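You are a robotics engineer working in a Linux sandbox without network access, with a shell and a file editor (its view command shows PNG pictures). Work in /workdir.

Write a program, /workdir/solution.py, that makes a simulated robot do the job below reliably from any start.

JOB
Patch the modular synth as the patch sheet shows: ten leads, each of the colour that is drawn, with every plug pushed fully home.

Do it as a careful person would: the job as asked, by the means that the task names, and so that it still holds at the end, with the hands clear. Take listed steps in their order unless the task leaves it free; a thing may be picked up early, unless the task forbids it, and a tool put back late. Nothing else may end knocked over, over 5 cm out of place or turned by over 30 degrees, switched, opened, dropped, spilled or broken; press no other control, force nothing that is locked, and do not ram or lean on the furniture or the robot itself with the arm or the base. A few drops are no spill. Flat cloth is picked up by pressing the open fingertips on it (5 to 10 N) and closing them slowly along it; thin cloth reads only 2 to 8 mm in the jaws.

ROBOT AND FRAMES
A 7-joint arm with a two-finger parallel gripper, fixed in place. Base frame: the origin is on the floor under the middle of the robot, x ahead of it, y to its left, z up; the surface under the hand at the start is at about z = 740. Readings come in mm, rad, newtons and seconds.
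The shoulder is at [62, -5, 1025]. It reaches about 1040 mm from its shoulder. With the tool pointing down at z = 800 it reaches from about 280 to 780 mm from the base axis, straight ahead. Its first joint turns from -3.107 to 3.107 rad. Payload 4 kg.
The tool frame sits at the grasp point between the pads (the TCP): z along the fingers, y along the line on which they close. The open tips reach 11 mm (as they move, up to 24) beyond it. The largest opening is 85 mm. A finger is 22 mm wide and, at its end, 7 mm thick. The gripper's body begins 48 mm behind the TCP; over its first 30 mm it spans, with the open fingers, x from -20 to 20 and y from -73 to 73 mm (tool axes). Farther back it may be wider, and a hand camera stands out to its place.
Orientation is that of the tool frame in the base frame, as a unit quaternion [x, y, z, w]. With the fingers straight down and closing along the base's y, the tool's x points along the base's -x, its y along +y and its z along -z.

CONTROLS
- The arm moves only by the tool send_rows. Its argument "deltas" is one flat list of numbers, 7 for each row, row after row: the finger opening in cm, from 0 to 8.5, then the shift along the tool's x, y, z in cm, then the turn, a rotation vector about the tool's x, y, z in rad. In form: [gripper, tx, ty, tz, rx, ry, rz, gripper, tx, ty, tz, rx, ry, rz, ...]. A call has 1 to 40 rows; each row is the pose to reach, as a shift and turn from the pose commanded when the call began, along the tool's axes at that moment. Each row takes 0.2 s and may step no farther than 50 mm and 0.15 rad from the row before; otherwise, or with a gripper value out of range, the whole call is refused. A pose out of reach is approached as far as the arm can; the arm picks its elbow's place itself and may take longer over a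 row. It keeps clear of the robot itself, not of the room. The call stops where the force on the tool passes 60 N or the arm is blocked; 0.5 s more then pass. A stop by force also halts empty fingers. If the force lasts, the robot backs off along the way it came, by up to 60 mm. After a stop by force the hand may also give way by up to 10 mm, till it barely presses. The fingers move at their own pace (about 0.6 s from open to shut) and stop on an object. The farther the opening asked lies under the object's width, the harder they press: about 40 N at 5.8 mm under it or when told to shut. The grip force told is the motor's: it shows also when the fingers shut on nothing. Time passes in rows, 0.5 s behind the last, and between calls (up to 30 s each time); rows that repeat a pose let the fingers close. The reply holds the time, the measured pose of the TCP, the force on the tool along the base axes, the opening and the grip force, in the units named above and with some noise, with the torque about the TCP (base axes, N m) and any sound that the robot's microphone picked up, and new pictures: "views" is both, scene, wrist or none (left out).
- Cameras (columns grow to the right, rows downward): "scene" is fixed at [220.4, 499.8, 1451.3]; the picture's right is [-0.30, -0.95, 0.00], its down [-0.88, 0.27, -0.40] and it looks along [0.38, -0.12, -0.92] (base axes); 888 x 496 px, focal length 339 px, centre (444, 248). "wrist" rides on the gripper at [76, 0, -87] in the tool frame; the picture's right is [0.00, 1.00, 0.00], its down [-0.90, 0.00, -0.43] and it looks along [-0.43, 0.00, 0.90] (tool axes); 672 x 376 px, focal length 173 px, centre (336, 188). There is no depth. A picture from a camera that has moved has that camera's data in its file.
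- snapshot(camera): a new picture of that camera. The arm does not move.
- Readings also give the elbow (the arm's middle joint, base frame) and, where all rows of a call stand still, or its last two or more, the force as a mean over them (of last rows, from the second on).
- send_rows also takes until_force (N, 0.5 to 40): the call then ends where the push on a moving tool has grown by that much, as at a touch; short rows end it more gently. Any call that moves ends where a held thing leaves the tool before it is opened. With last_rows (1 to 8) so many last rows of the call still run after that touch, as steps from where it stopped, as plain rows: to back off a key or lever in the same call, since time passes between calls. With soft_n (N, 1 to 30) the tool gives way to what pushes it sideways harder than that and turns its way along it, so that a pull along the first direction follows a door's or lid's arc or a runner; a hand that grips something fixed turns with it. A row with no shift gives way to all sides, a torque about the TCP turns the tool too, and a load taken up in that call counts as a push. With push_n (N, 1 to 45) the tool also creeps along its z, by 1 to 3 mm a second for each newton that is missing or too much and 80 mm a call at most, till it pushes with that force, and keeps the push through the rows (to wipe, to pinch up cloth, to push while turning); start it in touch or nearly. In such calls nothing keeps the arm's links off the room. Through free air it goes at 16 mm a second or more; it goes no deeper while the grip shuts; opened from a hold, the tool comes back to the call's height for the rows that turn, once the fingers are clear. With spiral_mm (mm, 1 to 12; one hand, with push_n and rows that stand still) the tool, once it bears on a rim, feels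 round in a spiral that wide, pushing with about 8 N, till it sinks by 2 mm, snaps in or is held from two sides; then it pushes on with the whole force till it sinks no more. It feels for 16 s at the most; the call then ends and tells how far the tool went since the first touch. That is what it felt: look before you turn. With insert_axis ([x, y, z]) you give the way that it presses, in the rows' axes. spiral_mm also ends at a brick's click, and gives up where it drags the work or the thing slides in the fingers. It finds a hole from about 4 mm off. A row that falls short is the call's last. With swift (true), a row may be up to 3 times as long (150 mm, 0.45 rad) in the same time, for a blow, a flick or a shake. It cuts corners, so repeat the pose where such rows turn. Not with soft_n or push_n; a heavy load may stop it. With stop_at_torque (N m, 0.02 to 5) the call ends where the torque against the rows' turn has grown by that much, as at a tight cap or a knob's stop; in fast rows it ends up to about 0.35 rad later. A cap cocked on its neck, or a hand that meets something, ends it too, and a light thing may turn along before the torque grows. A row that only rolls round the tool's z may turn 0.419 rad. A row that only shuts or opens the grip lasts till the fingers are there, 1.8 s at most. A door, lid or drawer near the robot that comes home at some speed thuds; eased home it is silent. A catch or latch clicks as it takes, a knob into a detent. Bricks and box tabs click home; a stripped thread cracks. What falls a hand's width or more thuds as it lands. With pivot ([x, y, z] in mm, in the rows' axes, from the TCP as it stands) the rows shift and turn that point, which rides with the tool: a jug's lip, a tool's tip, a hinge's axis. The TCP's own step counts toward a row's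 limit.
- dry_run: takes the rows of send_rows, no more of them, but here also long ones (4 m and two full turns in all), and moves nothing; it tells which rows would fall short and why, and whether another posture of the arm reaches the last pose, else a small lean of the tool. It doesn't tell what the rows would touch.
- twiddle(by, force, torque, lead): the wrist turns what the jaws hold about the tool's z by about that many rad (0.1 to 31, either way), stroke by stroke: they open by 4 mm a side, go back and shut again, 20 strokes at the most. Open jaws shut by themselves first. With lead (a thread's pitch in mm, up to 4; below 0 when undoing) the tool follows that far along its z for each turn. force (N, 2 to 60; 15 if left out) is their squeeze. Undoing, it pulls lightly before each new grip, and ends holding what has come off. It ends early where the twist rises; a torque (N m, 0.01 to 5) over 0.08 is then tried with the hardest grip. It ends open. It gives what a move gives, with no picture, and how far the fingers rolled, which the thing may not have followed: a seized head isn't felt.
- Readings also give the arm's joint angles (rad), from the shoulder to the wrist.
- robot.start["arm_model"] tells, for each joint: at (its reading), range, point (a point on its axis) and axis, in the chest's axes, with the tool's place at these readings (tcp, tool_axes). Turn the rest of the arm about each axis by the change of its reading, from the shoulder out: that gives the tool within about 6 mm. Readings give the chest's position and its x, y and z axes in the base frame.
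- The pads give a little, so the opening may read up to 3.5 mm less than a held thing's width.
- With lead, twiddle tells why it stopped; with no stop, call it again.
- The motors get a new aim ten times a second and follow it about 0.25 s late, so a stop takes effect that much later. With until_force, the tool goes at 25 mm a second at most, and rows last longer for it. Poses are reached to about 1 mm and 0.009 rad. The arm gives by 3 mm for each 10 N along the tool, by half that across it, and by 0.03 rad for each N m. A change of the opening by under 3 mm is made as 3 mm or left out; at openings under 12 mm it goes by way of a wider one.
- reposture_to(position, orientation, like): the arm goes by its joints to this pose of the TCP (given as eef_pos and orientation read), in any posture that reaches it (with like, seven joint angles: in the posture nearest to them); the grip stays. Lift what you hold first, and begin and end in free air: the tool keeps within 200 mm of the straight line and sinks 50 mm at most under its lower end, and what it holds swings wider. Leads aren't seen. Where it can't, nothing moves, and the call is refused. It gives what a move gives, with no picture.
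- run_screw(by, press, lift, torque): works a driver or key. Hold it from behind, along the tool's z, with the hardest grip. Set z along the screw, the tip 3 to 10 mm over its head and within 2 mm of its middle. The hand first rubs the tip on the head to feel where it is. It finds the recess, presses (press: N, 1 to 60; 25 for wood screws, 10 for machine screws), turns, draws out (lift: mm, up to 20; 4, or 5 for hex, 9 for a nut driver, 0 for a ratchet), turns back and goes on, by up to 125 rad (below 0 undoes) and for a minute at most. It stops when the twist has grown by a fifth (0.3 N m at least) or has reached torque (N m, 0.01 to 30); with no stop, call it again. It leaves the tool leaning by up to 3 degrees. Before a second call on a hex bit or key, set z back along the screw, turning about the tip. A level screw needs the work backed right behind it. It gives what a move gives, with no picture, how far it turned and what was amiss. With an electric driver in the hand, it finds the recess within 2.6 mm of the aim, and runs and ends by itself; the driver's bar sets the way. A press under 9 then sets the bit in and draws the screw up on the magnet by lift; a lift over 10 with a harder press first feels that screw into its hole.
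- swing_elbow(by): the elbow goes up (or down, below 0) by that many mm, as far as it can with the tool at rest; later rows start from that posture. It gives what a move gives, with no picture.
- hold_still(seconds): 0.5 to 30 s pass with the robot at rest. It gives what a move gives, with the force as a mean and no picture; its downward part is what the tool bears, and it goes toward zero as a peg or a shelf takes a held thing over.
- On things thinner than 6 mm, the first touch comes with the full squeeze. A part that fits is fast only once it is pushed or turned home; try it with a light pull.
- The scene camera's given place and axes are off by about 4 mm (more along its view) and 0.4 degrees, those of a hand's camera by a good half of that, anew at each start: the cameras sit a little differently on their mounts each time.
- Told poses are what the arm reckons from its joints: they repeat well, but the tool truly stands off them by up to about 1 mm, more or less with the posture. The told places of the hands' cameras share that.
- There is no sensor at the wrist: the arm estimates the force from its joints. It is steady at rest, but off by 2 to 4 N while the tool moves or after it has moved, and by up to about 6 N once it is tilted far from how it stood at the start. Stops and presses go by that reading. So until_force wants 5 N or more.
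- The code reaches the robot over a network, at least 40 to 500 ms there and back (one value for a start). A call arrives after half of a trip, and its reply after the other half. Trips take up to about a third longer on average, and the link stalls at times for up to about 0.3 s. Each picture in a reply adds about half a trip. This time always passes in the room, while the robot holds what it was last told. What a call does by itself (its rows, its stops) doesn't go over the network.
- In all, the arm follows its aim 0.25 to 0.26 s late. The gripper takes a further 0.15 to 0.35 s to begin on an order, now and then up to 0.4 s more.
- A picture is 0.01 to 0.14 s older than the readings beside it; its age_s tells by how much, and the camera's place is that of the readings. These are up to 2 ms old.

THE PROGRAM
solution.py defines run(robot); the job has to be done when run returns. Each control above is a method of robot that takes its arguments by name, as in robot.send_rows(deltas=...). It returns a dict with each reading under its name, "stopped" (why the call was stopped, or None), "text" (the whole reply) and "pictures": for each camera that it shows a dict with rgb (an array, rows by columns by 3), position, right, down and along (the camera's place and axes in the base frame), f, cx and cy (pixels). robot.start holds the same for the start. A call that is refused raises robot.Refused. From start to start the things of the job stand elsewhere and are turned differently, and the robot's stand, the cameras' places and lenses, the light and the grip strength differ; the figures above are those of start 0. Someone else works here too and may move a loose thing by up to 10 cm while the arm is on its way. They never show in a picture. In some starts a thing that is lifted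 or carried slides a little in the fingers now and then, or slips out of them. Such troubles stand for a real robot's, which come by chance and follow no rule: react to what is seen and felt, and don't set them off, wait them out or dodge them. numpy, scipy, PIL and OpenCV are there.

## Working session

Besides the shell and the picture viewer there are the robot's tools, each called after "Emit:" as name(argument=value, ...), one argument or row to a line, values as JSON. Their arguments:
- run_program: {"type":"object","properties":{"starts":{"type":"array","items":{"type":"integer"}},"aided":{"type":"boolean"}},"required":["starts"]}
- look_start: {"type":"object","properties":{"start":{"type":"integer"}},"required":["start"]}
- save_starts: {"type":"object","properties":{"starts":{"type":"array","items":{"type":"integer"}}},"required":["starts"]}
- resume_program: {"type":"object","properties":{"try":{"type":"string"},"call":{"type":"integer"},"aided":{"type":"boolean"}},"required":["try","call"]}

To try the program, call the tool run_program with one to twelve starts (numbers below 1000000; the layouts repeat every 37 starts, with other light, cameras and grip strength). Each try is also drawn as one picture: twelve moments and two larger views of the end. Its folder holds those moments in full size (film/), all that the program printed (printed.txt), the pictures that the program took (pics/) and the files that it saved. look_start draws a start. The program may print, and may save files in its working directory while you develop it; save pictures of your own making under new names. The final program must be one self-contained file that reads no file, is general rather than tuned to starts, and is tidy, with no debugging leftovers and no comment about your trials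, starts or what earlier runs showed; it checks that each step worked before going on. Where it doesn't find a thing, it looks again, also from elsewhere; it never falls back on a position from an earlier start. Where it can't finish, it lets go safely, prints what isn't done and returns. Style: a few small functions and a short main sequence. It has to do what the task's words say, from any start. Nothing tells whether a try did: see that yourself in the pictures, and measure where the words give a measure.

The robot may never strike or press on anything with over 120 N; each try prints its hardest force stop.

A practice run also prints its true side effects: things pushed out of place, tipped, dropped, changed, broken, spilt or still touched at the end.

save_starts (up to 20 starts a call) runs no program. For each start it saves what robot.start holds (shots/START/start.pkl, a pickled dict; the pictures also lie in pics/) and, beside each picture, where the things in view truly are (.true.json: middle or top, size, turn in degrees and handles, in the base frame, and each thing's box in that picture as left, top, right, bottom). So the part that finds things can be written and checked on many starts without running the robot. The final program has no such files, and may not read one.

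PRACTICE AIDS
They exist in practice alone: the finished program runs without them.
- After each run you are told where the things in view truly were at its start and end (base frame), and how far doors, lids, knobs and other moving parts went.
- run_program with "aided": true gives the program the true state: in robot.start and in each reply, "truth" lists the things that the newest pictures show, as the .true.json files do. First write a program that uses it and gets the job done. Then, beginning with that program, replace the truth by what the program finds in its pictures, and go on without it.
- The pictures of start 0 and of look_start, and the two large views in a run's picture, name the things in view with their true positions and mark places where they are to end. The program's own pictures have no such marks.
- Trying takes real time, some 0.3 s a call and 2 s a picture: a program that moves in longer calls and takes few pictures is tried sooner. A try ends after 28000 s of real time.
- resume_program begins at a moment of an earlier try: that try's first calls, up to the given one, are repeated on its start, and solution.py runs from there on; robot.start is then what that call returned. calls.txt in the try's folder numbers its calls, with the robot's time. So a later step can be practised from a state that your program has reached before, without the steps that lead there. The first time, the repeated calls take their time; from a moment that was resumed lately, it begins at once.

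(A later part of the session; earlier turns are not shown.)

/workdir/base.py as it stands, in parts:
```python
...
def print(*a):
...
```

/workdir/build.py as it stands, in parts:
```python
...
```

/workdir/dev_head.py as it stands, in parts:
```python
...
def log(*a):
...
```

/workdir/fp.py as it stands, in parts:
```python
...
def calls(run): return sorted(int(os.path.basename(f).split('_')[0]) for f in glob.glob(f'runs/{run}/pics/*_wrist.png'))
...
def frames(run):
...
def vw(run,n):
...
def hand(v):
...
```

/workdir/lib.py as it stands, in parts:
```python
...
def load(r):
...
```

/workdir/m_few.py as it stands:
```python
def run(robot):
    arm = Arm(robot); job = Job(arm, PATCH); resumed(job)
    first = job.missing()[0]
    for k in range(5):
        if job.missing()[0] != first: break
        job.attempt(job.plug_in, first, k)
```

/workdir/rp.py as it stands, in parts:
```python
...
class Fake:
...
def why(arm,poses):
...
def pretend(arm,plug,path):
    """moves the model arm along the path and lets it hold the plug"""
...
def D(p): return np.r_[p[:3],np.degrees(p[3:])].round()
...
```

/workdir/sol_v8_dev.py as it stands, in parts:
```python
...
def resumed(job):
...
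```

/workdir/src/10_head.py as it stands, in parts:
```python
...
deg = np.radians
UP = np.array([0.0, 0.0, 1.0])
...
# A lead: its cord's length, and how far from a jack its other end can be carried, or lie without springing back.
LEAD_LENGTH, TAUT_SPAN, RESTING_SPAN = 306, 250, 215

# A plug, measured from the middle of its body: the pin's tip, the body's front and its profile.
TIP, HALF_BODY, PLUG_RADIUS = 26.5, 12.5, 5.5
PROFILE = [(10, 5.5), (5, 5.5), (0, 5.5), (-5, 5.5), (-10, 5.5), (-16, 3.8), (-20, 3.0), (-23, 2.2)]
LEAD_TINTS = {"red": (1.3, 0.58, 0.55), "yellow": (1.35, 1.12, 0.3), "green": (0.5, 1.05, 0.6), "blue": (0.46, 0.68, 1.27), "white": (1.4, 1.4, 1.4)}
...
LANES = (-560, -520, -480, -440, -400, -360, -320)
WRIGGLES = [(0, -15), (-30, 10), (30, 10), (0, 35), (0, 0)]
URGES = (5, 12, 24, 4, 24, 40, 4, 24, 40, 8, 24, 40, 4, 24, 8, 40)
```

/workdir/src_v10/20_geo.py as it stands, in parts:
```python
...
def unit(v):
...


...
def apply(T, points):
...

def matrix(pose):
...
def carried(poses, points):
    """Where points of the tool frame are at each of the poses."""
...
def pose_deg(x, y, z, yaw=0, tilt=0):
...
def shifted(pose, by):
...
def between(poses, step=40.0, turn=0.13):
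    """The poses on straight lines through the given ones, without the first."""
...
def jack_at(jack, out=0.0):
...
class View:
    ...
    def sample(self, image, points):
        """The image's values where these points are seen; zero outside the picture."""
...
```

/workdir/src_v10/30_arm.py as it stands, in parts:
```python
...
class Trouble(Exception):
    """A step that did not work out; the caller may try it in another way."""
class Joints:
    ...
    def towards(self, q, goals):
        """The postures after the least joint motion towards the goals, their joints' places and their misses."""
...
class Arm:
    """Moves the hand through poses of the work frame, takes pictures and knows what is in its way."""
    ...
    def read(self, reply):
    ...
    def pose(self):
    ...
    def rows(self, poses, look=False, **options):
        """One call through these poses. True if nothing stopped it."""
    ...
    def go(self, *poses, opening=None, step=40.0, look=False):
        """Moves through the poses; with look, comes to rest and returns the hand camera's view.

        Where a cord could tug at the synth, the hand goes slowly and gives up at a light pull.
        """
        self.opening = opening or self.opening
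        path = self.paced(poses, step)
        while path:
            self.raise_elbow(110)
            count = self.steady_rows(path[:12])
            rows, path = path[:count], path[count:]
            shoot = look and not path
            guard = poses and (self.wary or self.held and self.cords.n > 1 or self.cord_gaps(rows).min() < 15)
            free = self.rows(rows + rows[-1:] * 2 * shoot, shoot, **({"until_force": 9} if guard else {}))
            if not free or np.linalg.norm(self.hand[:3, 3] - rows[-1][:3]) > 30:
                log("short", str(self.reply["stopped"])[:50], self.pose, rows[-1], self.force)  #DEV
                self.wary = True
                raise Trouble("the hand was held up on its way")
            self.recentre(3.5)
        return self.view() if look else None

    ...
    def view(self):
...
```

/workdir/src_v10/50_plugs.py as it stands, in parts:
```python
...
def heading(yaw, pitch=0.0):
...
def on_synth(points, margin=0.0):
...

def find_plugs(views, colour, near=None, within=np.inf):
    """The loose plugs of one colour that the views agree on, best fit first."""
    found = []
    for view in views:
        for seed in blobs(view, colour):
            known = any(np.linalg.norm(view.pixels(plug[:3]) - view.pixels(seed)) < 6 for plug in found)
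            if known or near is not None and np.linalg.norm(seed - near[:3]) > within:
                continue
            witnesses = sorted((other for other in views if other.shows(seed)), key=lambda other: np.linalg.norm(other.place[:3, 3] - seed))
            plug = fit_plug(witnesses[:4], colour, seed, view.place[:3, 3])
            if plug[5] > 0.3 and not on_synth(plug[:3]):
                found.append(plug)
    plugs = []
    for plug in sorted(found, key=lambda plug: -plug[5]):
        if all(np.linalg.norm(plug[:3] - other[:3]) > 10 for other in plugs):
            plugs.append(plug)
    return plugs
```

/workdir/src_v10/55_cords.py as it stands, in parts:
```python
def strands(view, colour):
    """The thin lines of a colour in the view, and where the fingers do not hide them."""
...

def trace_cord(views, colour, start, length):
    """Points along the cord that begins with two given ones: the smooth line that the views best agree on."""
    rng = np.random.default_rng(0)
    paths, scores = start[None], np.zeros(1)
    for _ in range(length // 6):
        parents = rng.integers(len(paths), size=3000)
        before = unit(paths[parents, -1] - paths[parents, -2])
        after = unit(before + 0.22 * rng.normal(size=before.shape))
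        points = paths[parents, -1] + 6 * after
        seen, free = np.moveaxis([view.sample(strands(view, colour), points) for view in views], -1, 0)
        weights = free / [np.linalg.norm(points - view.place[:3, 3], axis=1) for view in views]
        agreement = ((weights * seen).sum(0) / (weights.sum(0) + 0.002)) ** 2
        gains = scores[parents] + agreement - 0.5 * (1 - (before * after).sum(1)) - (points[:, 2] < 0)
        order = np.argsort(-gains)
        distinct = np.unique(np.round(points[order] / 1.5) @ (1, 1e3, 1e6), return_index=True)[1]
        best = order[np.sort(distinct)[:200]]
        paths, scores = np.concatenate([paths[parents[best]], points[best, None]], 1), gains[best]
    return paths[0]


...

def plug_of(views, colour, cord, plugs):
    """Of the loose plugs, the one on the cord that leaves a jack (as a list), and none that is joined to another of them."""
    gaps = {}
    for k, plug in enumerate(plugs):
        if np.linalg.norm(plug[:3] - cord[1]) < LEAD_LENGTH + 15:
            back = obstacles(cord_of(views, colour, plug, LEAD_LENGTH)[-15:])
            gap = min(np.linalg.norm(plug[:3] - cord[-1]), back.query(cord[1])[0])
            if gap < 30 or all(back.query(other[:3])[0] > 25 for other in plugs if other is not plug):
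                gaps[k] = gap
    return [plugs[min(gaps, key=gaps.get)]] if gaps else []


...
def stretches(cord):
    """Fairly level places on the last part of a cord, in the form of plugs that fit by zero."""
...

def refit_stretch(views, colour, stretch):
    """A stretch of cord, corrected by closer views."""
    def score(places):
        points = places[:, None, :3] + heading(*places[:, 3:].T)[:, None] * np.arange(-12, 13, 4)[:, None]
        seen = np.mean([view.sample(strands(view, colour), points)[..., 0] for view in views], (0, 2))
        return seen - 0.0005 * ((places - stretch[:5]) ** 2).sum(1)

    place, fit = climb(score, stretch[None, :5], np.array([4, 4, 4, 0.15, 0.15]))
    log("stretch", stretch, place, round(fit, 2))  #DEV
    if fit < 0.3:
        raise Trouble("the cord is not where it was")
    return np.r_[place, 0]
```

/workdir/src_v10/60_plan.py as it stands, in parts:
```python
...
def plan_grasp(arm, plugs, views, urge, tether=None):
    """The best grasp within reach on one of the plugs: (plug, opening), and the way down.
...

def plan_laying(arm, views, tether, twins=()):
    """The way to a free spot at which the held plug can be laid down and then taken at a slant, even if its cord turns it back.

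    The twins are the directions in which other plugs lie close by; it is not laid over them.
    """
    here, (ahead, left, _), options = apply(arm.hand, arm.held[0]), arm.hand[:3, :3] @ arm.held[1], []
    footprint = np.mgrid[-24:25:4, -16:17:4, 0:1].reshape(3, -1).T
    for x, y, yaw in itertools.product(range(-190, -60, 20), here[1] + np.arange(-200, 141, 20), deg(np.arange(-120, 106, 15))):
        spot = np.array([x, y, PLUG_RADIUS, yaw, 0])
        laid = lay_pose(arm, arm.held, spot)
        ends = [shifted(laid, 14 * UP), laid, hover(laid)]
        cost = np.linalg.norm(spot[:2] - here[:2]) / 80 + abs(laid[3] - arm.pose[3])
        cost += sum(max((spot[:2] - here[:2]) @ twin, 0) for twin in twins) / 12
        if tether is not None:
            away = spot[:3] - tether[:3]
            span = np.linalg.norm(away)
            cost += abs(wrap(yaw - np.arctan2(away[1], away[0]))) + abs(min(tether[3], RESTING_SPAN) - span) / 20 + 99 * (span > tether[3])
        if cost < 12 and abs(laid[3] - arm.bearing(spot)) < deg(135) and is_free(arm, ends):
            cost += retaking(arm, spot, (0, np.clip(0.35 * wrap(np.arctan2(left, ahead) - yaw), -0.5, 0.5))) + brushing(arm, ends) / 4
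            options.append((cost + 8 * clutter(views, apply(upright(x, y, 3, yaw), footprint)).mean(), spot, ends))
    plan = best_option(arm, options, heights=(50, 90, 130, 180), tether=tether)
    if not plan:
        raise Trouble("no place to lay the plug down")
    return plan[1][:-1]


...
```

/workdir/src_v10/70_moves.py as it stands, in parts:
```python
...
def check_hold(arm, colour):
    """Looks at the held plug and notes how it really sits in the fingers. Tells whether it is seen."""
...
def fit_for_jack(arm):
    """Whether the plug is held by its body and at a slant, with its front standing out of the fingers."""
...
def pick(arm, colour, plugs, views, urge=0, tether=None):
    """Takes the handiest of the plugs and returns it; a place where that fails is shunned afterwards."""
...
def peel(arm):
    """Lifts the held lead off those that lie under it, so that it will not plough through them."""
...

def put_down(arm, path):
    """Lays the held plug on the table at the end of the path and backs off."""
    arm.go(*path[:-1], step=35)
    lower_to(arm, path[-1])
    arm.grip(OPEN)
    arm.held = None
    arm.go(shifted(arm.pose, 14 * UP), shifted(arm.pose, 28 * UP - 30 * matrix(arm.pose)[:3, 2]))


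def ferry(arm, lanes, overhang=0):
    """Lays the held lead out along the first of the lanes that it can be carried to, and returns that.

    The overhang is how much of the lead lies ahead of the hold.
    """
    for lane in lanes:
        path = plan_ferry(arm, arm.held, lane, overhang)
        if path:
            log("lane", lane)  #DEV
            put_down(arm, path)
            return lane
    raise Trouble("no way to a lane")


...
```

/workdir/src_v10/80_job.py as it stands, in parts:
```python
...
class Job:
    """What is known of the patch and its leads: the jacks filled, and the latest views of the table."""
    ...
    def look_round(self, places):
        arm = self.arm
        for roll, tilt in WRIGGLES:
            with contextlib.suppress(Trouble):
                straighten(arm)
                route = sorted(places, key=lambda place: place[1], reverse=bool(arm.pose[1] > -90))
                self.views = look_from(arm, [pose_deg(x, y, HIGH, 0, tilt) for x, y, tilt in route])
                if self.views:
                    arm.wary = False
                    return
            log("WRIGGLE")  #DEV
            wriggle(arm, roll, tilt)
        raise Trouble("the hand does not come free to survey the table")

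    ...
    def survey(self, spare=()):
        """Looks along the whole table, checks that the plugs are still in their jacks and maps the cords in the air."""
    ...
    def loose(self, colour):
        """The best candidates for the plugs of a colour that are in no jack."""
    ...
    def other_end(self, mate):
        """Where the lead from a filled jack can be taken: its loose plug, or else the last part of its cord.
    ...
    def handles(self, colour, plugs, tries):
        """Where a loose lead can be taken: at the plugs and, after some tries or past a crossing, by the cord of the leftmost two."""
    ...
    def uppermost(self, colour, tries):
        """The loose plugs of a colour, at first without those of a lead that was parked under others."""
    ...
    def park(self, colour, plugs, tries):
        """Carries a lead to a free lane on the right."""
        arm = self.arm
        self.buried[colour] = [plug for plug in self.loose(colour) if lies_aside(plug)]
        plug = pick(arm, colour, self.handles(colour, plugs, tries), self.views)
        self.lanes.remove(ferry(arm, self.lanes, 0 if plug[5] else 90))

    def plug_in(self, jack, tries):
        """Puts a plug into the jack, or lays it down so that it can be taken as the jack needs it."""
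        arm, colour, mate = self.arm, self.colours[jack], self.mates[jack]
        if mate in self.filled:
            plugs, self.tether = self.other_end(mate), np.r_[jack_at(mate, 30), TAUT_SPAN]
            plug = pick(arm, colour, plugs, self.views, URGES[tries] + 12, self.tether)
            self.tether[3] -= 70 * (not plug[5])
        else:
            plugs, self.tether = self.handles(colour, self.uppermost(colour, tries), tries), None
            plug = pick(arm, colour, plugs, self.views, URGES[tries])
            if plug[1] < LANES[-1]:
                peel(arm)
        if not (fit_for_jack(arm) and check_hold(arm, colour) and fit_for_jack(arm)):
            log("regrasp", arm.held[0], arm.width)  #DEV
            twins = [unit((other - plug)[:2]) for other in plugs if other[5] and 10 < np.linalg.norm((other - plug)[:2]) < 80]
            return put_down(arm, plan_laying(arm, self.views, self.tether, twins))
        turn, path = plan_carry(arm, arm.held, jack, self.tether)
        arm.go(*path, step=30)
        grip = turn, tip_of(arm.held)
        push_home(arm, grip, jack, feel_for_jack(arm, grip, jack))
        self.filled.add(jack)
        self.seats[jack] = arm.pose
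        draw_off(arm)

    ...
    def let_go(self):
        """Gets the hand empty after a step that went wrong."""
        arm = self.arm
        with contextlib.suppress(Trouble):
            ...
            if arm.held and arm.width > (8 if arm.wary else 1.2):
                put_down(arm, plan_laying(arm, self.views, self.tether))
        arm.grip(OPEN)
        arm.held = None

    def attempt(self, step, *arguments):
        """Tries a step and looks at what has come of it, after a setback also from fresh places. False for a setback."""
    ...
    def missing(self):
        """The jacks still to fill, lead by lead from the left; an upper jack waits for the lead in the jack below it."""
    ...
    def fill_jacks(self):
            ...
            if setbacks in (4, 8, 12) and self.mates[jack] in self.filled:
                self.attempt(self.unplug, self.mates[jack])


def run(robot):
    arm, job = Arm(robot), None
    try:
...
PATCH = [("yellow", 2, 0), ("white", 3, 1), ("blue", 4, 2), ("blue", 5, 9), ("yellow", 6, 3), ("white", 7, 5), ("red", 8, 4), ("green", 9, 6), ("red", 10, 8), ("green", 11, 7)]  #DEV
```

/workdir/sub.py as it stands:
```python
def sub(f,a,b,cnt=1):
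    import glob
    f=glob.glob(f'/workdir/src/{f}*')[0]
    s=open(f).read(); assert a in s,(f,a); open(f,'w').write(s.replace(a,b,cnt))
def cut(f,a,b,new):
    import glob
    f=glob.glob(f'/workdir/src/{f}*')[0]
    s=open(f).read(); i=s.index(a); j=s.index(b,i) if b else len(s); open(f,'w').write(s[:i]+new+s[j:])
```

```bash
cd /workdir; cat dev_head.py; cat > e2.py <<'EOF'
from sub import *
# agreement + stray cord
sub('55','''def trace_cord(views, colour, start, length):''','''def agreement(views, colour, points):
    """How well the views agree that a cord of the colour passes through each of the points."""
    seen, free = np.moveaxis([view.sample(strands(view, colour), points) for view in views], -1, 0)
    weights = free / [np.linalg.norm(points - view.place[:3, 3], axis=-1) for view in views]
    return ((weights * seen).sum(0) / (weights.sum(0) + 0.002)) ** 2


def trace_cord(views, colour, start, length):''')
cut('55','        seen, free = np.moveaxis([view.sample(strands(view, colour), points) for view in views], -1, 0)\n        weights','        order =','''        gains = scores[parents] + agreement(views, colour, points) - 0.5 * (1 - (before * after).sum(1)) - (points[:, 2] < 0)
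''')
sub('55','''def plug_of(views''','''def stray_cord(views, colour):
    """A length of cord of the colour that lies on the table, ending at its clearest place."""
    table = np.mgrid[-220:200:2, -640:340:2, 3:4].reshape(3, -1).T
    table = table[~on_synth(table, 30)]
    seed = table[agreement(views, colour, table).argmax()]
    cords = [trace_cord(views, colour, seed + np.outer((0, 6), heading(yaw)), 150) for yaw in deg(np.arange(0, 360, 45))]
    cord = max(cords, key=lambda cord: np.sort(agreement(views, colour, cord))[:12].mean())
    log("stray", seed, cord[-1], np.sort(agreement(views, colour, cord))[:12].mean())  #DEV
    if np.median(agreement(views, colour, cord)) < 0.15:
        raise Trouble("no lead of that colour is seen")
    return cord[::-1]


def plug_of(views''')
# laying to the right
sub('60','def plan_laying(arm, views, tether, twins=()):','def plan_laying(arm, views, tether, twins=(), leftmost=np.inf):')
sub('60','''it is not laid over them.
''','''it is not laid over them, nor far past the leftmost y.
''')
sub('60','''for twin in twins) / 12
''','''for twin in twins) / 12 + max(y - leftmost, 0) / 15
''')
# guard
sub('30','''free = self.rows(rows + rows[-1:] * 2 * shoot, shoot, **({"until_force": 9} if guard else {}))''','''limit = {"until_force": 6.5 if self.wary and not self.held else 9} if guard else {}
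            free = self.rows(rows + rows[-1:] * 2 * shoot, shoot, **limit)''')
sub('70','''    """Lays the held plug on the table at the end of the path and backs off."""''','''    """Lays the held plug on the table at the end of the path and backs off, warily if it could hang on and tug at the synth."""''')
sub('70','''def put_down(arm, path):''','''def put_down(arm, path, tether=None):''')
sub('70','''    arm.held = None
    arm.go(shifted(arm.pose, 14 * UP)''','''    arm.held, arm.wary = None, arm.wary or tether is not None
    arm.go(shifted(arm.pose, 14 * UP)''')
sub('10','WRIGGLES = [(0, -15), (-30, 10), (30, 10), (0, 35), (0, 0)]','WRIGGLES = [(0, -15), (-30, 10), (30, 10), (0, 35), (0, 0)] * 2')
sub('80','''        for roll, tilt in WRIGGLES:''','''        for k, (roll, tilt) in enumerate(WRIGGLES):''')
sub('80','reverse=bool(arm.pose[1] > -90))','reverse=bool(arm.pose[1] > -90 or k % 2))')
cut('80','    def plug_in(self, jack, tries):','        turn, path = plan_carry','''    def shake_out(self, colour):
        """Takes a lead whose plugs are not made out by its cord, and lays it out afresh."""
        pick(self.arm, colour, stretches(stray_cord(self.views, colour)), self.views)
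        ferry(self.arm, LANES[::-1], OVERHANG)

    def take_other_end(self, mate, urge):
        """Takes the free end of the lead in a filled jack, and notes how far it may be carried."""
        self.tether = np.r_[jack_at(mate, 30), TAUT_SPAN]
        plug = pick(self.arm, self.colours[mate], self.other_end(mate), self.views, urge, self.tether)
        self.tether[3] -= 70 * (not plug[5])

    def take_loose_end(self, colour, tries):
        """Takes a loose lead, and returns the directions in which other plugs of its colour lay close by."""
        plugs = self.uppermost(colour, tries)
        plug = pick(self.arm, colour, self.handles(colour, plugs, tries), self.views, URGES[tries])
        if plug[1] < LANES[-1]:
            peel(self.arm)
        return [unit((other - plug)[:2]) for other in plugs if 10 < np.linalg.norm((other - plug)[:2]) < 80]

    def lay_down(self, **wishes):
        put_down(self.arm, plan_laying(self.arm, self.views, self.tether, **wishes), self.tether)

    def lies_open(self, jack):
        """Whether the free end of the lead in a jack lies far out to the right, where no later lead will loop over it."""
        ends = plug_of(self.views, self.colours[jack], self.cords[jack], self.loose(self.colours[jack])) + [self.cords[jack][-1]]
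        away = ends[0][:2] - jack_at(jack)[:2]
        return away[1] < -75 and np.linalg.norm(away) > 170

    def stretch_out(self, jack):
        self.take_other_end(jack, 0)
        self.lay_down(leftmost=jack_at(jack)[1] - 115)

    def plug_in(self, jack, tries):
        """Puts a plug into the jack, or lays it down so that it can be taken as the jack needs it."""
        arm, colour, mate = self.arm, self.colours[jack], self.mates[jack]
        self.tether, twins = None, []
        if mate in self.filled:
            self.take_other_end(mate, URGES[tries] + 12)
        elif tries and not self.loose(colour):
            return self.shake_out(colour)
        else:
            twins = self.take_loose_end(colour, tries)
        if not (fit_for_jack(arm) and check_hold(arm, colour) and fit_for_jack(arm)):
            log("regrasp", arm.held[0], arm.width)  #DEV
            return self.lay_down(twins=twins)
''')
sub('80','''                put_down(arm, plan_laying(arm, self.views, self.tether))''','''                self.lay_down()''')
sub('80','0 if plug[5] else 90))','0 if plug[5] else OVERHANG))')
sub('10','''LEAD_LENGTH, TAUT_SPAN, RESTING_SPAN = 306, 250, 215
''','''LEAD_LENGTH, TAUT_SPAN, RESTING_SPAN = 306, 250, 215

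# How much of a lead lies ahead of the fingers when they hold it by its cord.
OVERHANG = 90
''')
sub('70','''def ferry(arm, lanes, overhang=0):
    """Lays the held lead out along the first of the lanes that it can be carried to, and returns that.

    The overhang is how much of the lead lies ahead of the hold.
    """''','''def ferry(arm, lanes, overhang=0):
    """Lays the held lead out along the first of the lanes that it can be carried to, and returns that."""''')
sub('80','''                self.attempt(self.unplug, self.mates[jack])
''','''                self.attempt(self.unplug, self.mates[jack])
            for _ in range(3):
                if jack in self.filled and self.mates[jack] in self.missing()[1:] and not self.lies_open(jack):
                    self.attempt(self.stretch_out, jack)
''')
EOF
python3 e2.py; python3 build.py dev; sed -n '/def look_round/,/def follow/p' src/80_job.py
cat > t74.py <<'EOF'
from fp import *
for run,last,col in (('036_start34',None,'blue'),('036_start34',None,'red'),('036_start34',None,'white'),('036_start26',None,'blue'),('036_start26',None,'white'),('036_start26',None,'yellow')):
    cs=calls(run); vs=[vw(run,n) for n in cs[-(13 if '34' in run else 6):]]
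    t=time.time()
    try: c=stray_cord(vs,col); print(run,col,np.median(agreement(vs,col,c)),[s.round(1) for s in stretches(c)][::3],time.time()-t)
    except Trouble as e: print(run,col,e)
EOF
python3 t74.py
```

```text
import pickle as _pk, time as _time, os as _os
import numpy as _np, cv2 as _cv
_np.set_printoptions(suppress=True, linewidth=200, precision=2)
_f = open('dbg.txt', 'w'); _n = [0, 0.]; _t0 = _time.time()
def log(*a):
    _f.write(f'[{_n[0]} {_n[1]:.0f}s {_time.time()-_t0:.0f}r] ' + ' '.join(str(x) for x in a) + '\n'); _f.flush()
_RES = _pk.load(open(_RESUME, 'rb')) if _RESUME else None
def _plain(o): return {k: v for k, v in o.__dict__.items() if k not in ('robot', 'joints', 'arm', 'reply', 'views')}
def checkpoint(job):
    _pk.dump(({k: v for k, v in job.arm.robot.start.items() if k in ('arm_model', 'chest position')}, _plain(job.arm), _plain(job)), open(f'state_{_n[0]}.pkl', 'wb'))
def keep(job):
    _pk.dump((job.cords, job.arm.work, job.arm.mount, job.arm.grey), open(f'cords_{_n[0]}.pkl', 'wb'))
def resumed(job):
    if _RES:
        job.arm.__dict__.update(_RES[1]); job.__dict__.update(_RES[2]); job.survey()
    return bool(_RES)
class Rec:
    def __init__(s, robot):
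        s.r = robot; s.Refused = robot.Refused; s.start = {**(_RES[0] if _RES else {}), **robot.start}; s.f = open('rec.pkl', 'wb'); s.put('start', {}, robot.start)
    def put(s, name, kw, o):
        o = dict(o)
        if o.get('pictures'):
            o['pictures'] = {k: {**p, 'rgb': _cv.imencode('.png', p['rgb'])[1]} for k, p in o['pictures'].items()}
        _pk.dump((name, kw, o), s.f); s.f.flush(); _n[1] = o.get('clock', _n[1])
    def __getattr__(s, name):
        def call(**kw):
            o = getattr(s.r, name)(**kw); _n[0] += 1; s.put(name, kw, o); return o
        return call
    def look_round(self, places):
        arm = self.arm
        for k, (roll, tilt) in enumerate(WRIGGLES):
            with contextlib.suppress(Trouble):
                straighten(arm)
                route = sorted(places, key=lambda place: place[1], reverse=bool(arm.pose[1] > -90 or k % 2))
                self.views = look_from(arm, [pose_deg(x, y, HIGH, 0, tilt) for x, y, tilt in route])
                if self.views:
                    arm.wary = False
                    return
            log("WRIGGLE")  #DEV
            wriggle(arm, roll, tilt)
        raise Trouble("the hand does not come free to survey the table")

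    def follow_synth(self):
fit [ 1.09 -0.33 -1.68 -0.   -0.09 -2.31  1.44  0.    0.   -0.  ] 113 0.13
stray [-122 -160    3] [-154.94 -146.78    0.11] 0.32237444135599874
036_start34 blue 0.4352780922922743 [array([-136.5, -164.6,   20. ,   -0.8,   -0.1,    0. ]), array([-130.1, -152.9,    5.8,    2.8,   -0.3,    0. ])] 1.0275781154632568
stray [  40 -482    3] [ -78.34 -574.91    0.37] 0.45298081128087153
036_start34 red 0.4891286652844483 [array([ -51.3, -552.9,    3.9,    0.8,    0. ,    0. ]), array([ -24.7, -529.1,    4.6,    0.8,   -0.2,    0. ]), array([   4.6, -508.6,    6.4,    0.6,   -0.1,    0. ])] 0.9419944286346436
stray [ 116 -266    3] [  68.84 -225.72    7.77] 0.4249426106805594
036_start34 white 0.4918212405993014 [array([ 104. , -226.7,    2.9,   -0.2,   -0.1,    0. ]), array([ 138.9, -234.3,    6.2,   -0.1,   -0. ,    0. ]), array([ 157.8, -257.5,    1.3,   -1.9,   -0.1,    0. ])] 0.8767328262329102
fit [-0.28  0.02 -0.04 -0.    0.41  0.39 -3.56  0.   -0.    0.  ] 126 0.08
stray [-52  82   3] [-100.24   83.76  120.94] 0.09494259948891977
036_start26 blue no lead of that colour is seen
stray [ 132 -224    3] [  82.36 -285.08  126.77] 0.22732370064346888
036_start26 white 0.26140344804661 [] 0.520535945892334
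stray [-80 160   3] [-85.57 146.02 124.97] 0.11745034912684145
036_start26 yellow 0.20794474615528838 [array([-53.5, 142.6,  54.7,   1.8,   0.9,   0. ])] 0.5029456615447998
```

```bash
cd /workdir; cat > e3.py <<'EOF'
from sub import *
cut('55','def stray_cord(','def plug_of(','')
sub('55','''def refit_stretch(''','''def stray_stretches(views, colour):
    """Stretches, well apart, at which a single cord of the colour lies on the table."""
    table = np.mgrid[-210:200:2, -640:340:2, 3:4].reshape(3, -1).T
    seeds = table[np.argsort(on_synth(table, 30) - agreement(views, colour, table))[:800]]
    places = np.array([(*seed, yaw, 0, 0) for seed in seeds for yaw in deg(np.arange(-90, 90, 10))])
    line, flanks = (agreement(views, colour, places[:, :3] + np.multiply.outer(steps, heading(places[:, 3] + turn)))
                    for steps, turn in ((np.arange(-15, 16, 5), 0), ((-5, 5), np.pi / 2)))
    scores = line.min(0) - flanks.max(0)
    log("stray", np.sort(scores)[::-1][:200:20])  #DEV
    return well_apart([places[k] for k in np.argsort(-scores) if scores[k] > 0.12], 25)[:6]


def refit_stretch(''')
sub('50','''    plugs = []
    for plug in sorted(found, key=lambda plug: -plug[5]):
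        if all(np.linalg.norm(plug[:3] - other[:3]) > 10 for other in plugs):
            plugs.append(plug)
    return plugs
''','''    return well_apart(sorted(found, key=lambda plug: -plug[5]), 10)
''')
sub('50','''def find_plugs(''','''def well_apart(places, gap):
    """The places without those that are within the gap of an earlier one."""
    kept = []
    for place in places:
        if all(np.linalg.norm(place[:3] - other[:3]) > gap for other in kept):
            kept.append(place)
    return kept


def find_plugs(''')
sub('80','stretches(stray_cord(self.views, colour))','stray_stretches(self.views, colour)')
EOF
python3 e3.py; python3 build.py dev
cat > t74.py <<'EOF'
from fp import *
for run,last,col in (('036_start34',None,'blue'),('036_start34',None,'red'),('036_start34',None,'white'),('036_start26',None,'blue'),('036_start26',None,'white'),('036_start26',None,'yellow'),('034_start115',None,'blue')):
    cs=calls(run); vs=[vw(run,n) for n in cs[-(13 if '26' not in run else 6):]]
    t=time.time()
    print(run,col,*[s[:4].round(1) for s in stray_stretches(vs,col)],time.time()-t)
run='036_start34'; print([(n,hand(vw(run,n))) for n in calls(run) if abs(hand(vw(run,n))[2]-216)>5][-14:])
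EOF
python3 t74.py; grep -n "send_rows" runs/036_start34/calls.txt | sed -n '/^5[0-6][0-9]:/p' | awk '{print $1,$2}' | cut -d: -f2 | tr '\n' ';'
```

```text
stray [0.19 0.14 0.13 0.12 0.11 0.1  0.09 0.08 0.06 0.05]
036_start34 blue [-166.  -164.     3.    -0.2] [-174.  -140.     3.    -0.3] [-200.  -128.     3.    -0.5] [-192.  -160.     3.    -0.2] 0.4470057487487793
stray [0.33 0.26 0.24 0.22 0.21 0.2  0.19 0.18 0.17 0.16]
036_start34 red [  -2.  -516.     3.     0.5] [ -34.  -538.     3.     0.7] [  10. -608.    3.    1.] [  20.  -572.     3.     1.4] [  26.  -498.     3.     0.7] [ -54.  -556.     3.     0.9] 0.3692617416381836
stray [0.41 0.3  0.27 0.25 0.23 0.21 0.2  0.19 0.19 0.17]
036_start34 white [ 128.  -232.     3.    -0.2] [ 126.  -268.     3.    -0.2] [  64.  -260.     3.    -0.2] [  98. -264.    3.    0.] [  38.  -256.     3.    -0.2] [ 100. -226.    3.    0.] 0.35688328742980957
stray [ 0.03  0.01  0.01  0.01  0.    0.    0.   -0.   -0.   -0.  ]
036_start26 blue 0.17297816276550293
stray [ 0.06  0.03  0.02  0.01  0.01  0.    0.   -0.   -0.   -0.01]
036_start26 white 0.1742565631866455
stray [0.04 0.03 0.02 0.02 0.02 0.02 0.01 0.01 0.01 0.01]
036_start26 yellow 0.1748046875
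fit [-0.44 -0.72 -0.49 -0.    0.99  1.75 -3.47 -0.   -0.    0.  ] 112 0.12
stray [0.33 0.25 0.21 0.18 0.16 0.15 0.14 0.13 0.11 0.1 ]
034_start115 blue [ 108.  -370.     3.    -0.7] [ 104.  -426.     3.    -0.3] [  72.  -362.     3.     0.3] [ 134.  -390.     3.    -0.5] [ 132.  -438.     3.    -0.3] [ 156.  -402.     3.    -0.5] 0.40991687774658203
[(485, array([-114.,    9.,   96.,  -72.,   -0.,   24.])), (487, array([-82.,  19.,  89., -72., -23.,  24.])), (494, array([-118.,   20.,   85.,  -73.,   -0.,   35.])), (519, array([  54., -354.,   93.,  -10.,   -0.,   19.])), (521, array([  48., -386.,   87.,  -10.,   22.,   20.])), (523, array([  60., -322.,   87.,  -11.,  -23.,   20.])), (534, array([-109., -356.,  279.,   -9.,    0.,   11.])), (558, array([-144., -356.,   90.,    6.,   -0.,   32.])), (560, array([-140., -387.,   84.,    6.,   22.,   32.])), (569, array([-107., -356.,  281.,    7.,   -1.,   31.])), (597, array([-146.,   24.,   81.,  -94.,   -0.,   41.])), (599, array([-175.,   27.,   76.,  -94.,   23.,   41.])), (606, array([-141.,   17.,   84., -104.,   -0.,   36.])), (822, array([-90., 251., 210.,   0.,  -0.,   8.]))]
500 1013.9;501 1015.6;503 1018.2;504 1020.3;506 1023.1;507 1025.2;508 1026.8;509 1030.5;511 1039.5;512 1040.9;514 1052.7;515 1066.5;516 1069.8;517 1072.6;518 1075.5;519 1079.4;520 1080.4;521 1082.2;522 1090.4;524 1093.3;526 1096.2;528 1099.0;530 1101.7;532 1104.6;534 1107.5;536 1115.4;537 1118.8;538 1132.3;540 1135.3;541 1137.6;543 1142.2;544 1144.3;545 1146.2;546 1149.8;547 1151.2;549 1159.0;550 1165.7;551 1167.7;552 1169.6;553 1172.5;554 1176.2;555 1177.2;556 1178.7;557 1185.6;559 1188.3;561 1191.2;563 1194.0;565 1196.7;567 1199.6;569 1202.5;
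```

```bash
cd /workdir; python3 - <<'EOF'
from sub import *
sub('55','if scores[k] > 0.12]','if scores[k] > 0.08]')
EOF
python3 - <<'EOF'
from fp import *
L=load('034_start115'); print([i for i in range(len(L)) if L[i][2].get('pictures')][-5:], calls('034_start115')[-5:])
for run in ('036_start29','036_start25','036_start34'):
    print(run, calls(run)[-1], open(f'runs/{run}/calls.txt').read().splitlines()[-1])
EOF
ls -la --time-style=full-iso runs/036_start29/pics | head -5; awk '$2>1150 && $2<1400 && $4!="dry_run" {printf "%s:%s ", $1,$2}' runs/036_start29/calls.txt; python3 fp.py 036_start29 600 790
```

```text
[1056, 1058, 1060, 1062, 1064] [1121, 1123, 1125, 1127, 1129]
036_start29 1829 1749 3605.8 s send_rows
036_start25 1077 1014 2140.0 s send_rows
036_start34 1069 1002 1792.3 s send_rows
total 175044
drwxr-xr-x 2 agent agent  36864 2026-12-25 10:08:50.510671274 +0000 .
drwxr-xr-x 4 agent agent   4096 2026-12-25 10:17:33.498438410 +0000 ..
-rw-r--r-- 1 agent agent    194 1970-01-01 00:00:00.000000000 +0000 000_scene.json
-rw-r--r-- 1 agent agent 609773 1970-01-01 00:00:00.000000000 +0000 000_scene.png
664:1151.2 665:1153.0 666:1154.3 667:1157.7 669:1167.6 670:1168.8 672:1180.5 673:1187.8 674:1195.5 675:1198.0 676:1200.5 677:1204.5 678:1205.5 679:1206.7 680:1214.4 682:1216.9 684:1219.1 686:1221.0 688:1223.0 690:1225.1 692:1227.2 694:1233.8 695:1235.9 697:1237.6 698:1238.9 700:1240.9 701:1243.1 702:1244.5 703:1247.8 704:1249.0 706:1255.9 707:1264.4 708:1272.2 709:1274.5 710:1277.1 711:1280.7 712:1281.4 713:1282.9 714:1290.6 716:1293.3 718:1295.5 720:1297.4 722:1299.4 724:1301.5 726:1303.7 728:1311.8 729:1315.2 730:1316.8 731:1318.5 732:1320.1 734:1322.0 735:1323.4 737:1325.5 738:1327.2 739:1328.6 740:1331.9 741:1333.1 743:1341.3 744:1349.6 745:1351.2 746:1353.7 747:1357.4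 748:1358.1 749:1359.3 750:1365.9 752:1368.0 754:1370.1 756:1372.0 758:1374.0 760:1376.1 762:1378.2 764:1383.8 766:1385.5 768:1387.9 769:1389.5 771:1391.3 772:1393.3 773:1394.7 774:1398.0 601 . 603 . 605 . 607 . 609 [ -88. -151.   93.   -3.   -0.    0.]
611 [ -90. -185.   87.   -3.   23.    0.]
613 [ -86. -117.   87.   -3.  -23.   -0.]
626 . 628 . 630 . 632 . 635 . 637 . 641 [-115. -145.   74.   37.   -0.   49.]
643 [ -99. -166.   68.   37.   23.   49.]
650 [-113. -144.   76.   38.   -0.   47.]
664 . 666 . 668 . 670 . 672 . 674 . 680 [-152.  -44.   79. -112.   -0.   45.]
682 [-178.  -33.   73. -112.   22.   45.]
685 [-126.  -54.   73. -112.  -23.   45.]
693 [-152.  -41.   76. -111.    0.   48.]
704 . 706 . 708 . 710 . 712 . 714 . 718 [   2. -378.   70.   60.   -0.   53.]
720 [ -20. -366.   65.   60.  -23.   53.]
730 [-109. -371.  280.   56.   -0.   48.]
743 . 745 . 747 . 749 . 751 . 753 . 756 [-111. -327.   80.  111.   -1.   41.]
758 [-138. -337.   74.  111.  -24.   41.]
765 [-113. -326.   81.  112.   -0.   42.]
778 . 780 . 782 . 784 . 786 . 788 . 
```

```bash
cd /workdir; cat > mkstate.py <<'EOF'
from fp import *
def mk(run,n,filled):
    s=pickle.load(open(f'shots/{n}/start.pkl','rb')); w,m,g=frames(run)
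    pickle.dump(({k:s[k] for k in ('arm_model','chest position')},dict(work=w,mount=m,grey=g,opening=22.,yaw=0.),dict(filled=set(filled))),open(f'st{n}.pkl','wb'))
six=[(0,2),(1,0),(0,3),(1,1),(0,4),(1,2)]
mk('036_start34',34,six); mk('036_start29',29,six+[(0,5)]); mk('036_start25',25,six+[(0,5)])
EOF
python3 mkstate.py; cat > m_wait.py <<'EOF'
def run(robot):
    arm = Arm(robot); job = Job(arm, PATCH); resumed(job)
    jack = (0, 5)
    for _ in range(3):
        if jack in job.filled and job.mates[jack] in job.missing()[1:] and not job.lies_open(jack):
            job.attempt(job.stretch_out, jack)
    for k in range(14):
        if (1, 9) in job.filled: break
        job.attempt(job.plug_in, job.missing()[0], 0)
EOF
RESUME=/workdir/st34.pkl python3 build.py dev m_few.py
```

```text
(no output)
```

Emit:
resume_program(
  try="036_start34",
  call=569,
)

```text
start 34: the program ran to its end; ended at 1447 s after 112 calls; force stops 0; side effects: none; picture: runs/038_start34/film.png
truly, at the start (base frame, mm): yellow patch lead middle [372.0, 113.0, 743.0]; yellow patch plug middle [466.0, 124.0, 745.0], turned 86.0 degrees; yellow patch plug middle [464.0, 90.0, 745.0], turned 86.0 degrees; blue patch lead middle [316.0, -79.0, 743.0]; blue patch plug middle [409.0, -80.0, 745.0], turned 81.0 degrees; blue patch plug middle [403.0, -113.0, 745.0], turned 77.0 degrees; yellow patch lead middle [387.0, 426.0, 743.0]; yellow patch plug middle [473.0, 388.0, 745.0], turned 56.0 degrees; yellow patch plug middle [454.0, 360.0, 745.0], turned 56.0 degrees; green patch lead middle [377.0, -33.0, 743.0]; green patch plug middle [466.0, -8.0, 745.0], turned 95.0 degrees; green patch plug middle [471.0, -42.0, 745.0], turned 95.0 degrees; green patch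 lead middle [325.0, 173.0, 743.0]; green patch plug middle [417.0, 189.0, 745.0], turned 90.0 degrees; green patch plug middle [417.0, 155.0, 745.0], turned 90.0 degrees; red patch lead middle [316.0, -219.0, 743.0]
truly, at the end (base frame, mm): yellow patch lead middle [464.0, 204.0, 857.0]; yellow patch plug middle [522.0, 163.0, 798.0], turned 91.0 degrees; blue patch lead middle [409.0, 63.0, 801.0]; blue patch plug middle [369.0, -46.0, 748.0], turned 164.0 degrees; blue patch plug middle [522.0, 73.0, 797.0], turned -98.0 degrees; yellow patch lead middle [485.0, -401.0, 746.0]; yellow patch plug middle [363.0, -342.0, 746.0], turned -129.0 degrees; yellow patch plug middle [613.0, -342.0, 746.0], turned 118.0 degrees; red patch lead middle [503.0, -530.0, 744.0]; red patch plug middle [615.0, -459.0, 746.0], turned -79.0 degrees; red patch plug middle [369.0, -515.0, 745.0], turned 51.0 degrees; green patch lead middle [482.0, -390.0, 743.0]; green patch plug middle [616.0, -419.0, 746.0], turned 70.0 degrees; green patch plug middle [372.0, -472.0, 745.0], turned -47.0 degrees; green patch lead middle [480.0, -459.0, 743.0]; green patch plug middle [616.0, -508.0, 746.0], turned 69.0 degrees
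```

```bash
cd /workdir; cut -c1-200 runs/037_start34/dbg.txt
```

```text
cut: runs/037_start34/dbg.txt: No such file or directory
```

```bash
cd /workdir; cut -c1-200 runs/038_start34/dbg.txt
```

```text
[12 1219s 1133r] fit [ 0.04  0.18 -0.   -0.17] 78 0.43
[12 1219s 1133r] STEP blue (0, 5) [ 0.65  0.43 -0.13  1.62  0.17  0.99 -0.84]
[12 1219s 1134r] loose blue
[12 1219s 1134r] TROUBLE no plug is seen
[39 1254s 1163r] fit [ 0.44  0.27 -0.   -0.17] 186 0.27
[39 1254s 1164r] STEP blue (0, 5) [-0.91  0.55  0.1   1.57 -0.66  0.84  1.4 ]
[39 1254s 1165r] loose blue
[39 1254s 1165r] stray [0.17 0.14 0.13 0.12 0.11 0.1  0.09 0.07 0.07 0.05]
[46 1271s 1178r] stretch [-166.   -164.      3.     -0.17    0.      0.  ] [-164.75 -164.37    4.69   -0.16   -0.02] 0.8
[47 1271s 1178r] grasp [  0. -12.] 0 1 
[49 1276s 1181r] lowered True [-1.05 -0.47  3.64] [-0.6  0.4  1. ]
[52 1281s 1189r] lane -320
[56 1318s 1255r] lowered False [0.6  0.32 0.01] [-0.4 -0.3 -0.8]
[70 1338s 1277r] recentre [-0.24  1.42 -3.22]
[70 1338s 1278r] fit [-0.06  0.21 -0.   -0.17] 78 0.38
[70 1338s 1279r] STEP blue (0, 5) [ 0.63  0.45 -0.16  1.62  0.2   0.99 -0.87]
[70 1338s 1279r] loose blue [  26.29 -305.13    5.87   -0.64    0.53] [-178.08 -368.61    4.53   -2.21    0.49]
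[70 1338s 1279r] loose blue [  26.29 -305.13    5.87   -0.64    0.53] [-178.08 -368.61    4.53   -2.21    0.49]
[73 1352s 1293r] swing 162 [ 0.51  0.74  0.91  2.15  0.96 -0.05 -1.84]
[76 1361s 1299r] close [  26.29 -305.13    5.87   -0.64    0.03    0.53] 1 [  26.21 -306.38    8.05   -0.64    0.22    0.62] [  26.24 -306.54    7.26   -0.64    0.16    0.62]
[77 1361s 1300r] grasp [-20.  42.] 0 3 
[79 1365s 1302r] lowered False [-0.19 -0.68  1.28] [-1.21 -1.39  1.9 ]
[82 1373s 1315r] held [3.42 0.98 0.01] 0.67 10.8
[84 1376s 1321r] swing 155 [ 0.44  0.73  0.87  2.11 -1.13  0.12  0.29]
[89 1402s 1375r] poke [ 0.  -0.4] [0.36 0.94 0.97] 0.1 True 10.8
[91 1406s 1388r] poke [ 0.  -2.1] [ 0.57 -3.46  7.5 ] 5.5 False 10.8
[92 1410s 1397r] push [ 1.01 -3.65 16.95] 18.9 None 10.8
[97 1419s 1420r] HEARD snap
[97 1419s 1420r] push [-0.26 -1.35 16.33] 0.8 snap 10.8
[112 1447s 1455r] fit [-0.    0.21 -0.   -0.17] 73 0.39
```

```bash
cd /workdir; python3 build.py dev; cat > t75.py <<'EOF'
from fp import *
from rp import Fake,pretend,D,why
for run,n,last in (('036_start29',29,753),('036_start25',25,None),('036_start26',26,0),('036_start28',28,0)):
    if last==0: continue
    cs=calls(run)
    if last is None: last=max(c for c in cs if c<655 and abs(hand(vw(run,c))[2]-216)<5)
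    s=pickle.load(open(f'shots/{n}/start.pkl','rb')); arm=Arm(Fake(s)); st=pickle.load(open(f'st{n}.pkl','rb')); arm.__dict__.update(st[1])
    job=Job(arm,PATCH); job.__dict__.update(st[2]); job.views=[vw(run,c) for c in cs if c<=last][-6:]
    print([hand(v)[:3] for v in job.views])
    pose=pose_deg(-70,-420,215,0,8); q=np.array([[np.arctan2(*(arm.work@matrix(pose))[1::-1,3]),0.1,0,2.1,0,.25,0]])
    for p in between([arm.rest,pose]): q=arm.joints.towards(q,arm.work@matrix(p[None]))[0]
    arm.q=q[0]; arm.aim=arm.told=arm.work@matrix(pose)
    job.look_round=lambda places: None
    job.survey(); jack=(0,5); print('open?',job.lies_open(jack), job.mates[jack] in job.missing()[1:])
    tether=np.r_[jack_at(jack,30),TAUT_SPAN]
    (plug,op),path=plan_grasp(arm,job.other_end(jack),job.views,0,tether); print(plug,op,D(path[-1]),why(arm,path[-3:]))
    pretend(arm,plug,path); p=plan_laying(arm,job.views,tether,leftmost=jack_at(jack)[1]-115)
    print('lay',[D(x) for x in p],apply(matrix(p[-1]),arm.held[0]),matrix(p[-1])[:3,:3]@arm.held[1])
EOF
python3 t75.py
```

```text
[array([-90., 251., 213.]), array([-190.,  121.,  213.]), array([-119.,    1.,  213.]), array([-189., -119.,  213.]), array([-109., -260.,  213.]), array([ -69., -419.,  213.])]
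fit [ 0.2 -0.2 -0.   0. ] 50 0.1
loose blue [-181.99   28.83    8.68   -2.5     0.58]
open? False True
end [-179.86   28.38    7.73]
loose blue [-181.99   28.83    8.68   -2.5     0.58]
[-181.99   28.83    8.68   -2.5     0.28    0.58] 22.0 [-182.   29.   27.   37.    0.    0.] room 4.7 [-11. -14.  24.  -2.] plugs inf [-11. -14.  24.  -2.] cramp 1.4 brush 3
lay [array([-128., -147.,   41.,   60.,    0.,  -16.]), array([-128., -147.,   27.,   60.,    0.,  -16.])] [-130.   -151.17    9.3 ] [-0.5  -0.87 -0.  ]
[array([-88., 251., 216.]), array([-188.,  121.,  217.]), array([-119.,    1.,  217.]), array([-190., -118.,  217.]), array([-110., -259.,  217.]), array([ -70., -419.,  217.])]
fit [ 0.16  0.    0.   -0.  ] 72 0.18
loose blue [-161.62   29.1     9.64   -2.52    0.5 ]
open? False True
end [-162.24   27.64    8.1 ]
loose blue [-161.62   29.1     9.64   -2.52    0.5 ]
[-161.62   29.1     9.64   -2.52    0.3     0.5 ] 22.0 [-162.   29.   28.   35.    0.    0.] room 5.6 [-11. -14.  24.  -2.] plugs inf [-11. -14.  24.  -2.] cramp 0.3 brush 6
lay [array([-127., -146.,   41.,   60.,    0.,  -17.]), array([-127., -146.,   27.,   60.,    0.,  -17.])] [-130.   -150.9     9.49] [-0.5  -0.87  0.  ]
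```

```bash
cd /workdir; python3 - <<'EOF'
from sub import *
sub('60','twins=(), leftmost=np.inf):','twins=(), bounds=(np.inf, np.inf)):')
sub('60','nor far past the leftmost y.','nor far past the bounds (x, y).')
sub('60',' + max(y - leftmost, 0) / 15',' + np.maximum(spot[:2] - bounds, 0).sum() / 15')
sub('80','leftmost=jack_at(jack)[1] - 115','bounds=(-170, jack_at(jack)[1] - 115)')
EOF
sed -i 's/leftmost=jack_at(jack)\[1\]-115/bounds=(-170,jack_at(jack)[1]-115)/' t75.py; python3 build.py dev; python3 t75.py | grep lay; sed -n '/def park/,/def clear_the_way/p;/def fill_jacks/,$p' src/80_job.py
```

```text
lay [array([-168., -147.,   41.,   60.,    0.,  -16.]), array([-168., -147.,   27.,   60.,    0.,  -16.])] [-170.   -151.17    9.3 ] [-0.5  -0.87 -0.  ]
lay [array([-167., -146.,   41.,   60.,    0.,  -17.]), array([-167., -146.,   27.,   60.,    0.,  -17.])] [-170.   -150.9     9.49] [-0.5  -0.87  0.  ]
    def park(self, colour, plugs, tries):
        """Carries a lead to a free lane on the right."""
        arm = self.arm
        self.buried[colour] = [plug for plug in self.loose(colour) if lies_aside(plug)]
        plug = pick(arm, colour, self.handles(colour, plugs, tries), self.views)
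        self.lanes.remove(ferry(arm, self.lanes, 0 if plug[5] else OVERHANG))

    def shake_out(self, colour):
        """Takes a lead whose plugs are not made out by its cord, and lays it out afresh."""
        pick(self.arm, colour, stray_stretches(self.views, colour), self.views)
        ferry(self.arm, LANES[::-1], OVERHANG)

    def take_other_end(self, mate, urge):
        """Takes the free end of the lead in a filled jack, and notes how far it may be carried."""
        self.tether = np.r_[jack_at(mate, 30), TAUT_SPAN]
        plug = pick(self.arm, self.colours[mate], self.other_end(mate), self.views, urge, self.tether)
        self.tether[3] -= 70 * (not plug[5])

    def take_loose_end(self, colour, tries):
        """Takes a loose lead, and returns the directions in which other plugs of its colour lay close by."""
        plugs = self.uppermost(colour, tries)
        plug = pick(self.arm, colour, self.handles(colour, plugs, tries), self.views, URGES[tries])
        if plug[1] < LANES[-1]:
            peel(self.arm)
        return [unit((other - plug)[:2]) for other in plugs if 10 < np.linalg.norm((other - plug)[:2]) < 80]

    def lay_down(self, **wishes):
        put_down(self.arm, plan_laying(self.arm, self.views, self.tether, **wishes), self.tether)

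    def lies_open(self, jack):
        """Whether the free end of the lead in a jack lies far out to the right, where no later lead will loop over it."""
        ends = plug_of(self.views, self.colours[jack], self.cords[jack], self.loose(self.colours[jack])) + [self.cords[jack][-1]]
        away = ends[0][:2] - jack_at(jack)[:2]
        return away[1] < -75 and np.linalg.norm(away) > 170

    def stretch_out(self, jack):
        self.take_other_end(jack, 0)
        self.lay_down(bounds=(-170, jack_at(jack)[1] - 115))

    def plug_in(self, jack, tries):
        """Puts a plug into the jack, or lays it down so that it can be taken as the jack needs it."""
        arm, colour, mate = self.arm, self.colours[jack], self.mates[jack]
        self.tether, twins = None, []
        if mate in self.filled:
            self.take_other_end(mate, URGES[tries] + 12)
        elif tries and not self.loose(colour):
            return self.shake_out(colour)
        else:
            twins = self.take_loose_end(colour, tries)
        if not (fit_for_jack(arm) and check_hold(arm, colour) and fit_for_jack(arm)):
            log("regrasp", arm.held[0], arm.width)  #DEV
            return self.lay_down(twins=twins)
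        turn, path = plan_carry(arm, arm.held, jack, self.tether)
        arm.go(*path, step=30)
        grip = turn, tip_of(arm.held)
        push_home(arm, grip, jack, feel_for_jack(arm, grip, jack))
        self.filled.add(jack)
        self.seats[jack] = arm.pose
        draw_off(arm)

    def unplug(self, jack):
        """Takes a lead whose other end cannot be got at out again, and lays it in the open."""
        self.tether = None
        self.mind(self.filled - {jack})
        pull_out(self.arm, jack, self.seats[jack])
        ferry(self.arm, LANES[::-1])

    def let_go(self):
        """Gets the hand empty after a step that went wrong."""
        arm = self.arm
        with contextlib.suppress(Trouble):
            if arm.held and arm.pose[2] > 50 and synth_gap(apply(arm.hand, (0, 0, 20))) < 40:
                arm.go(shifted(arm.pose, 30 * NORMAL))
            if arm.held and arm.width > (8 if arm.wary else 1.2):
                self.lay_down()
        arm.grip(OPEN)
        arm.held = None

    def attempt(self, step, *arguments):
        """Tries a step and looks at what has come of it, after a setback also from fresh places. False for a setback."""
        log("STEP", *((self.colours[arguments[0]], arguments[0]) if step != self.park else (arguments[0], (2, len(self.lanes)))), self.arm.q); checkpoint(self)  #DEV
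        try:
            step(*arguments)
        except Trouble:
            log("TROUBLE", __import__("sys").exc_info()[1])  #DEV
            self.let_go()
            self.survey(SPARE_LOOKOUTS + self.dice.uniform(-1, 1, np.shape(SPARE_LOOKOUTS)) * (45, 45, 0))
            return False
        self.survey()
        return True

    def clear_the_way(self):
    def fill_jacks(self):
        tries, setbacks = dict.fromkeys(self.colours, 0), 0
        while self.missing():
            jack = self.missing()[0]
            if tries[jack] == len(URGES):
                raise Trouble("too many tries at one jack")
            setbacks = 0 if self.attempt(self.plug_in, jack, tries[jack]) else setbacks + 1
            tries[jack] += 1
            if setbacks in (4, 8, 12) and self.mates[jack] in self.filled:
                self.attempt(self.unplug, self.mates[jack])
            for _ in range(3):
                if jack in self.filled and self.mates[jack] in self.missing()[1:] and not self.lies_open(jack):
                    self.attempt(self.stretch_out, jack)


def run(robot):
    arm, job = Arm(robot), None
    try:
        if _RES: job = Job(arm, PATCH); resumed(job); return job.fill_jacks()  #DEV
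        locate_synth(arm)
        job = Job(arm, read_patch(arm))
        if job.patch != PATCH: log("TROUBLE", "WRONG PATCH", job.patch)  #DEV
        job.survey()
        job.clear_the_way()
        job.fill_jacks()
        log("DONE")  #DEV
    except (Trouble, robot.Refused) as trouble:
        log("TROUBLE", "final", trouble)  #DEV
        if job:
            job.let_go()
        print(f"Not done ({trouble}); jacks (row, column) still empty: {job.missing() if job else 'all'}")
PATCH = [("yellow", 2, 0), ("white", 3, 1), ("blue", 4, 2), ("blue", 5, 9), ("yellow", 6, 3), ("white", 7, 5), ("red", 8, 4), ("green", 9, 6), ("red", 10, 8), ("green", 11, 7)]  #DEV
```

```bash
cd /workdir; python3 - <<'EOF'
from sub import *
sub('80','''    def lay_down(self, **wishes):
''','''    def lay_down(self, **wishes):
        """Lays the held plug on a free spot."""
''')
sub('80','''    def stretch_out(self, jack):
''','''    def stretch_out(self, jack):
        """Lays the free end of a lead that has to wait for its second jack out in the open."""
''')
EOF
rm -rf src_v11; cp -r src src_v11; python3 build.py final; python3 -m py_compile solution.py && wc -l solution.py; cp solution.py final_v11.py; ls runs | sed 's/.*start//' | sort -n | uniq | tr '\n' ' '; python3 - <<'EOF'
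import ast,builtins,re
s=open('/workdir/solution.py').read(); t=ast.parse(s)
defs={n.name for n in ast.walk(t) if isinstance(n,(ast.FunctionDef,ast.ClassDef))}|{n.id for n in ast.walk(t) if isinstance(n,ast.Name) and isinstance(n.ctx,ast.Store)}|{a.arg for n in ast.walk(t) if isinstance(n,ast.arguments) for a in n.args+n.kwonlyargs+[x for x in (n.vararg,n.kwarg) if x]}|{(a.asname or a.name) for n in ast.walk(t) if isinstance(n,(ast.Import,ast.ImportFrom)) for a in n.names}|{'trouble'}
print('undefined',{n.id for n in ast.walk(t) if isinstance(n,ast.Name)}-defs-set(dir(builtins)))
print('unused',[d for d in defs if len(re.findall(r'\b'+d+r'\b',s))<2])
EOF
```

```text
1523 solution.py
0 1 2 3 4 5 6 7 8 9 10 11 12 13 14 15 16 17 18 19 20 21 22 23 24 25 26 27 28 29 30 31 32 33 34 35 36 37 38 40 42 43 47 52 53 54 56 57 58 74 75 76 78 81 82 83 84 85 87 92 93 94 97 113 115 117 118 119 120 121 123 125 129 131 134 135 155 157 195 233 271 undefined set()
unused ['run']
```

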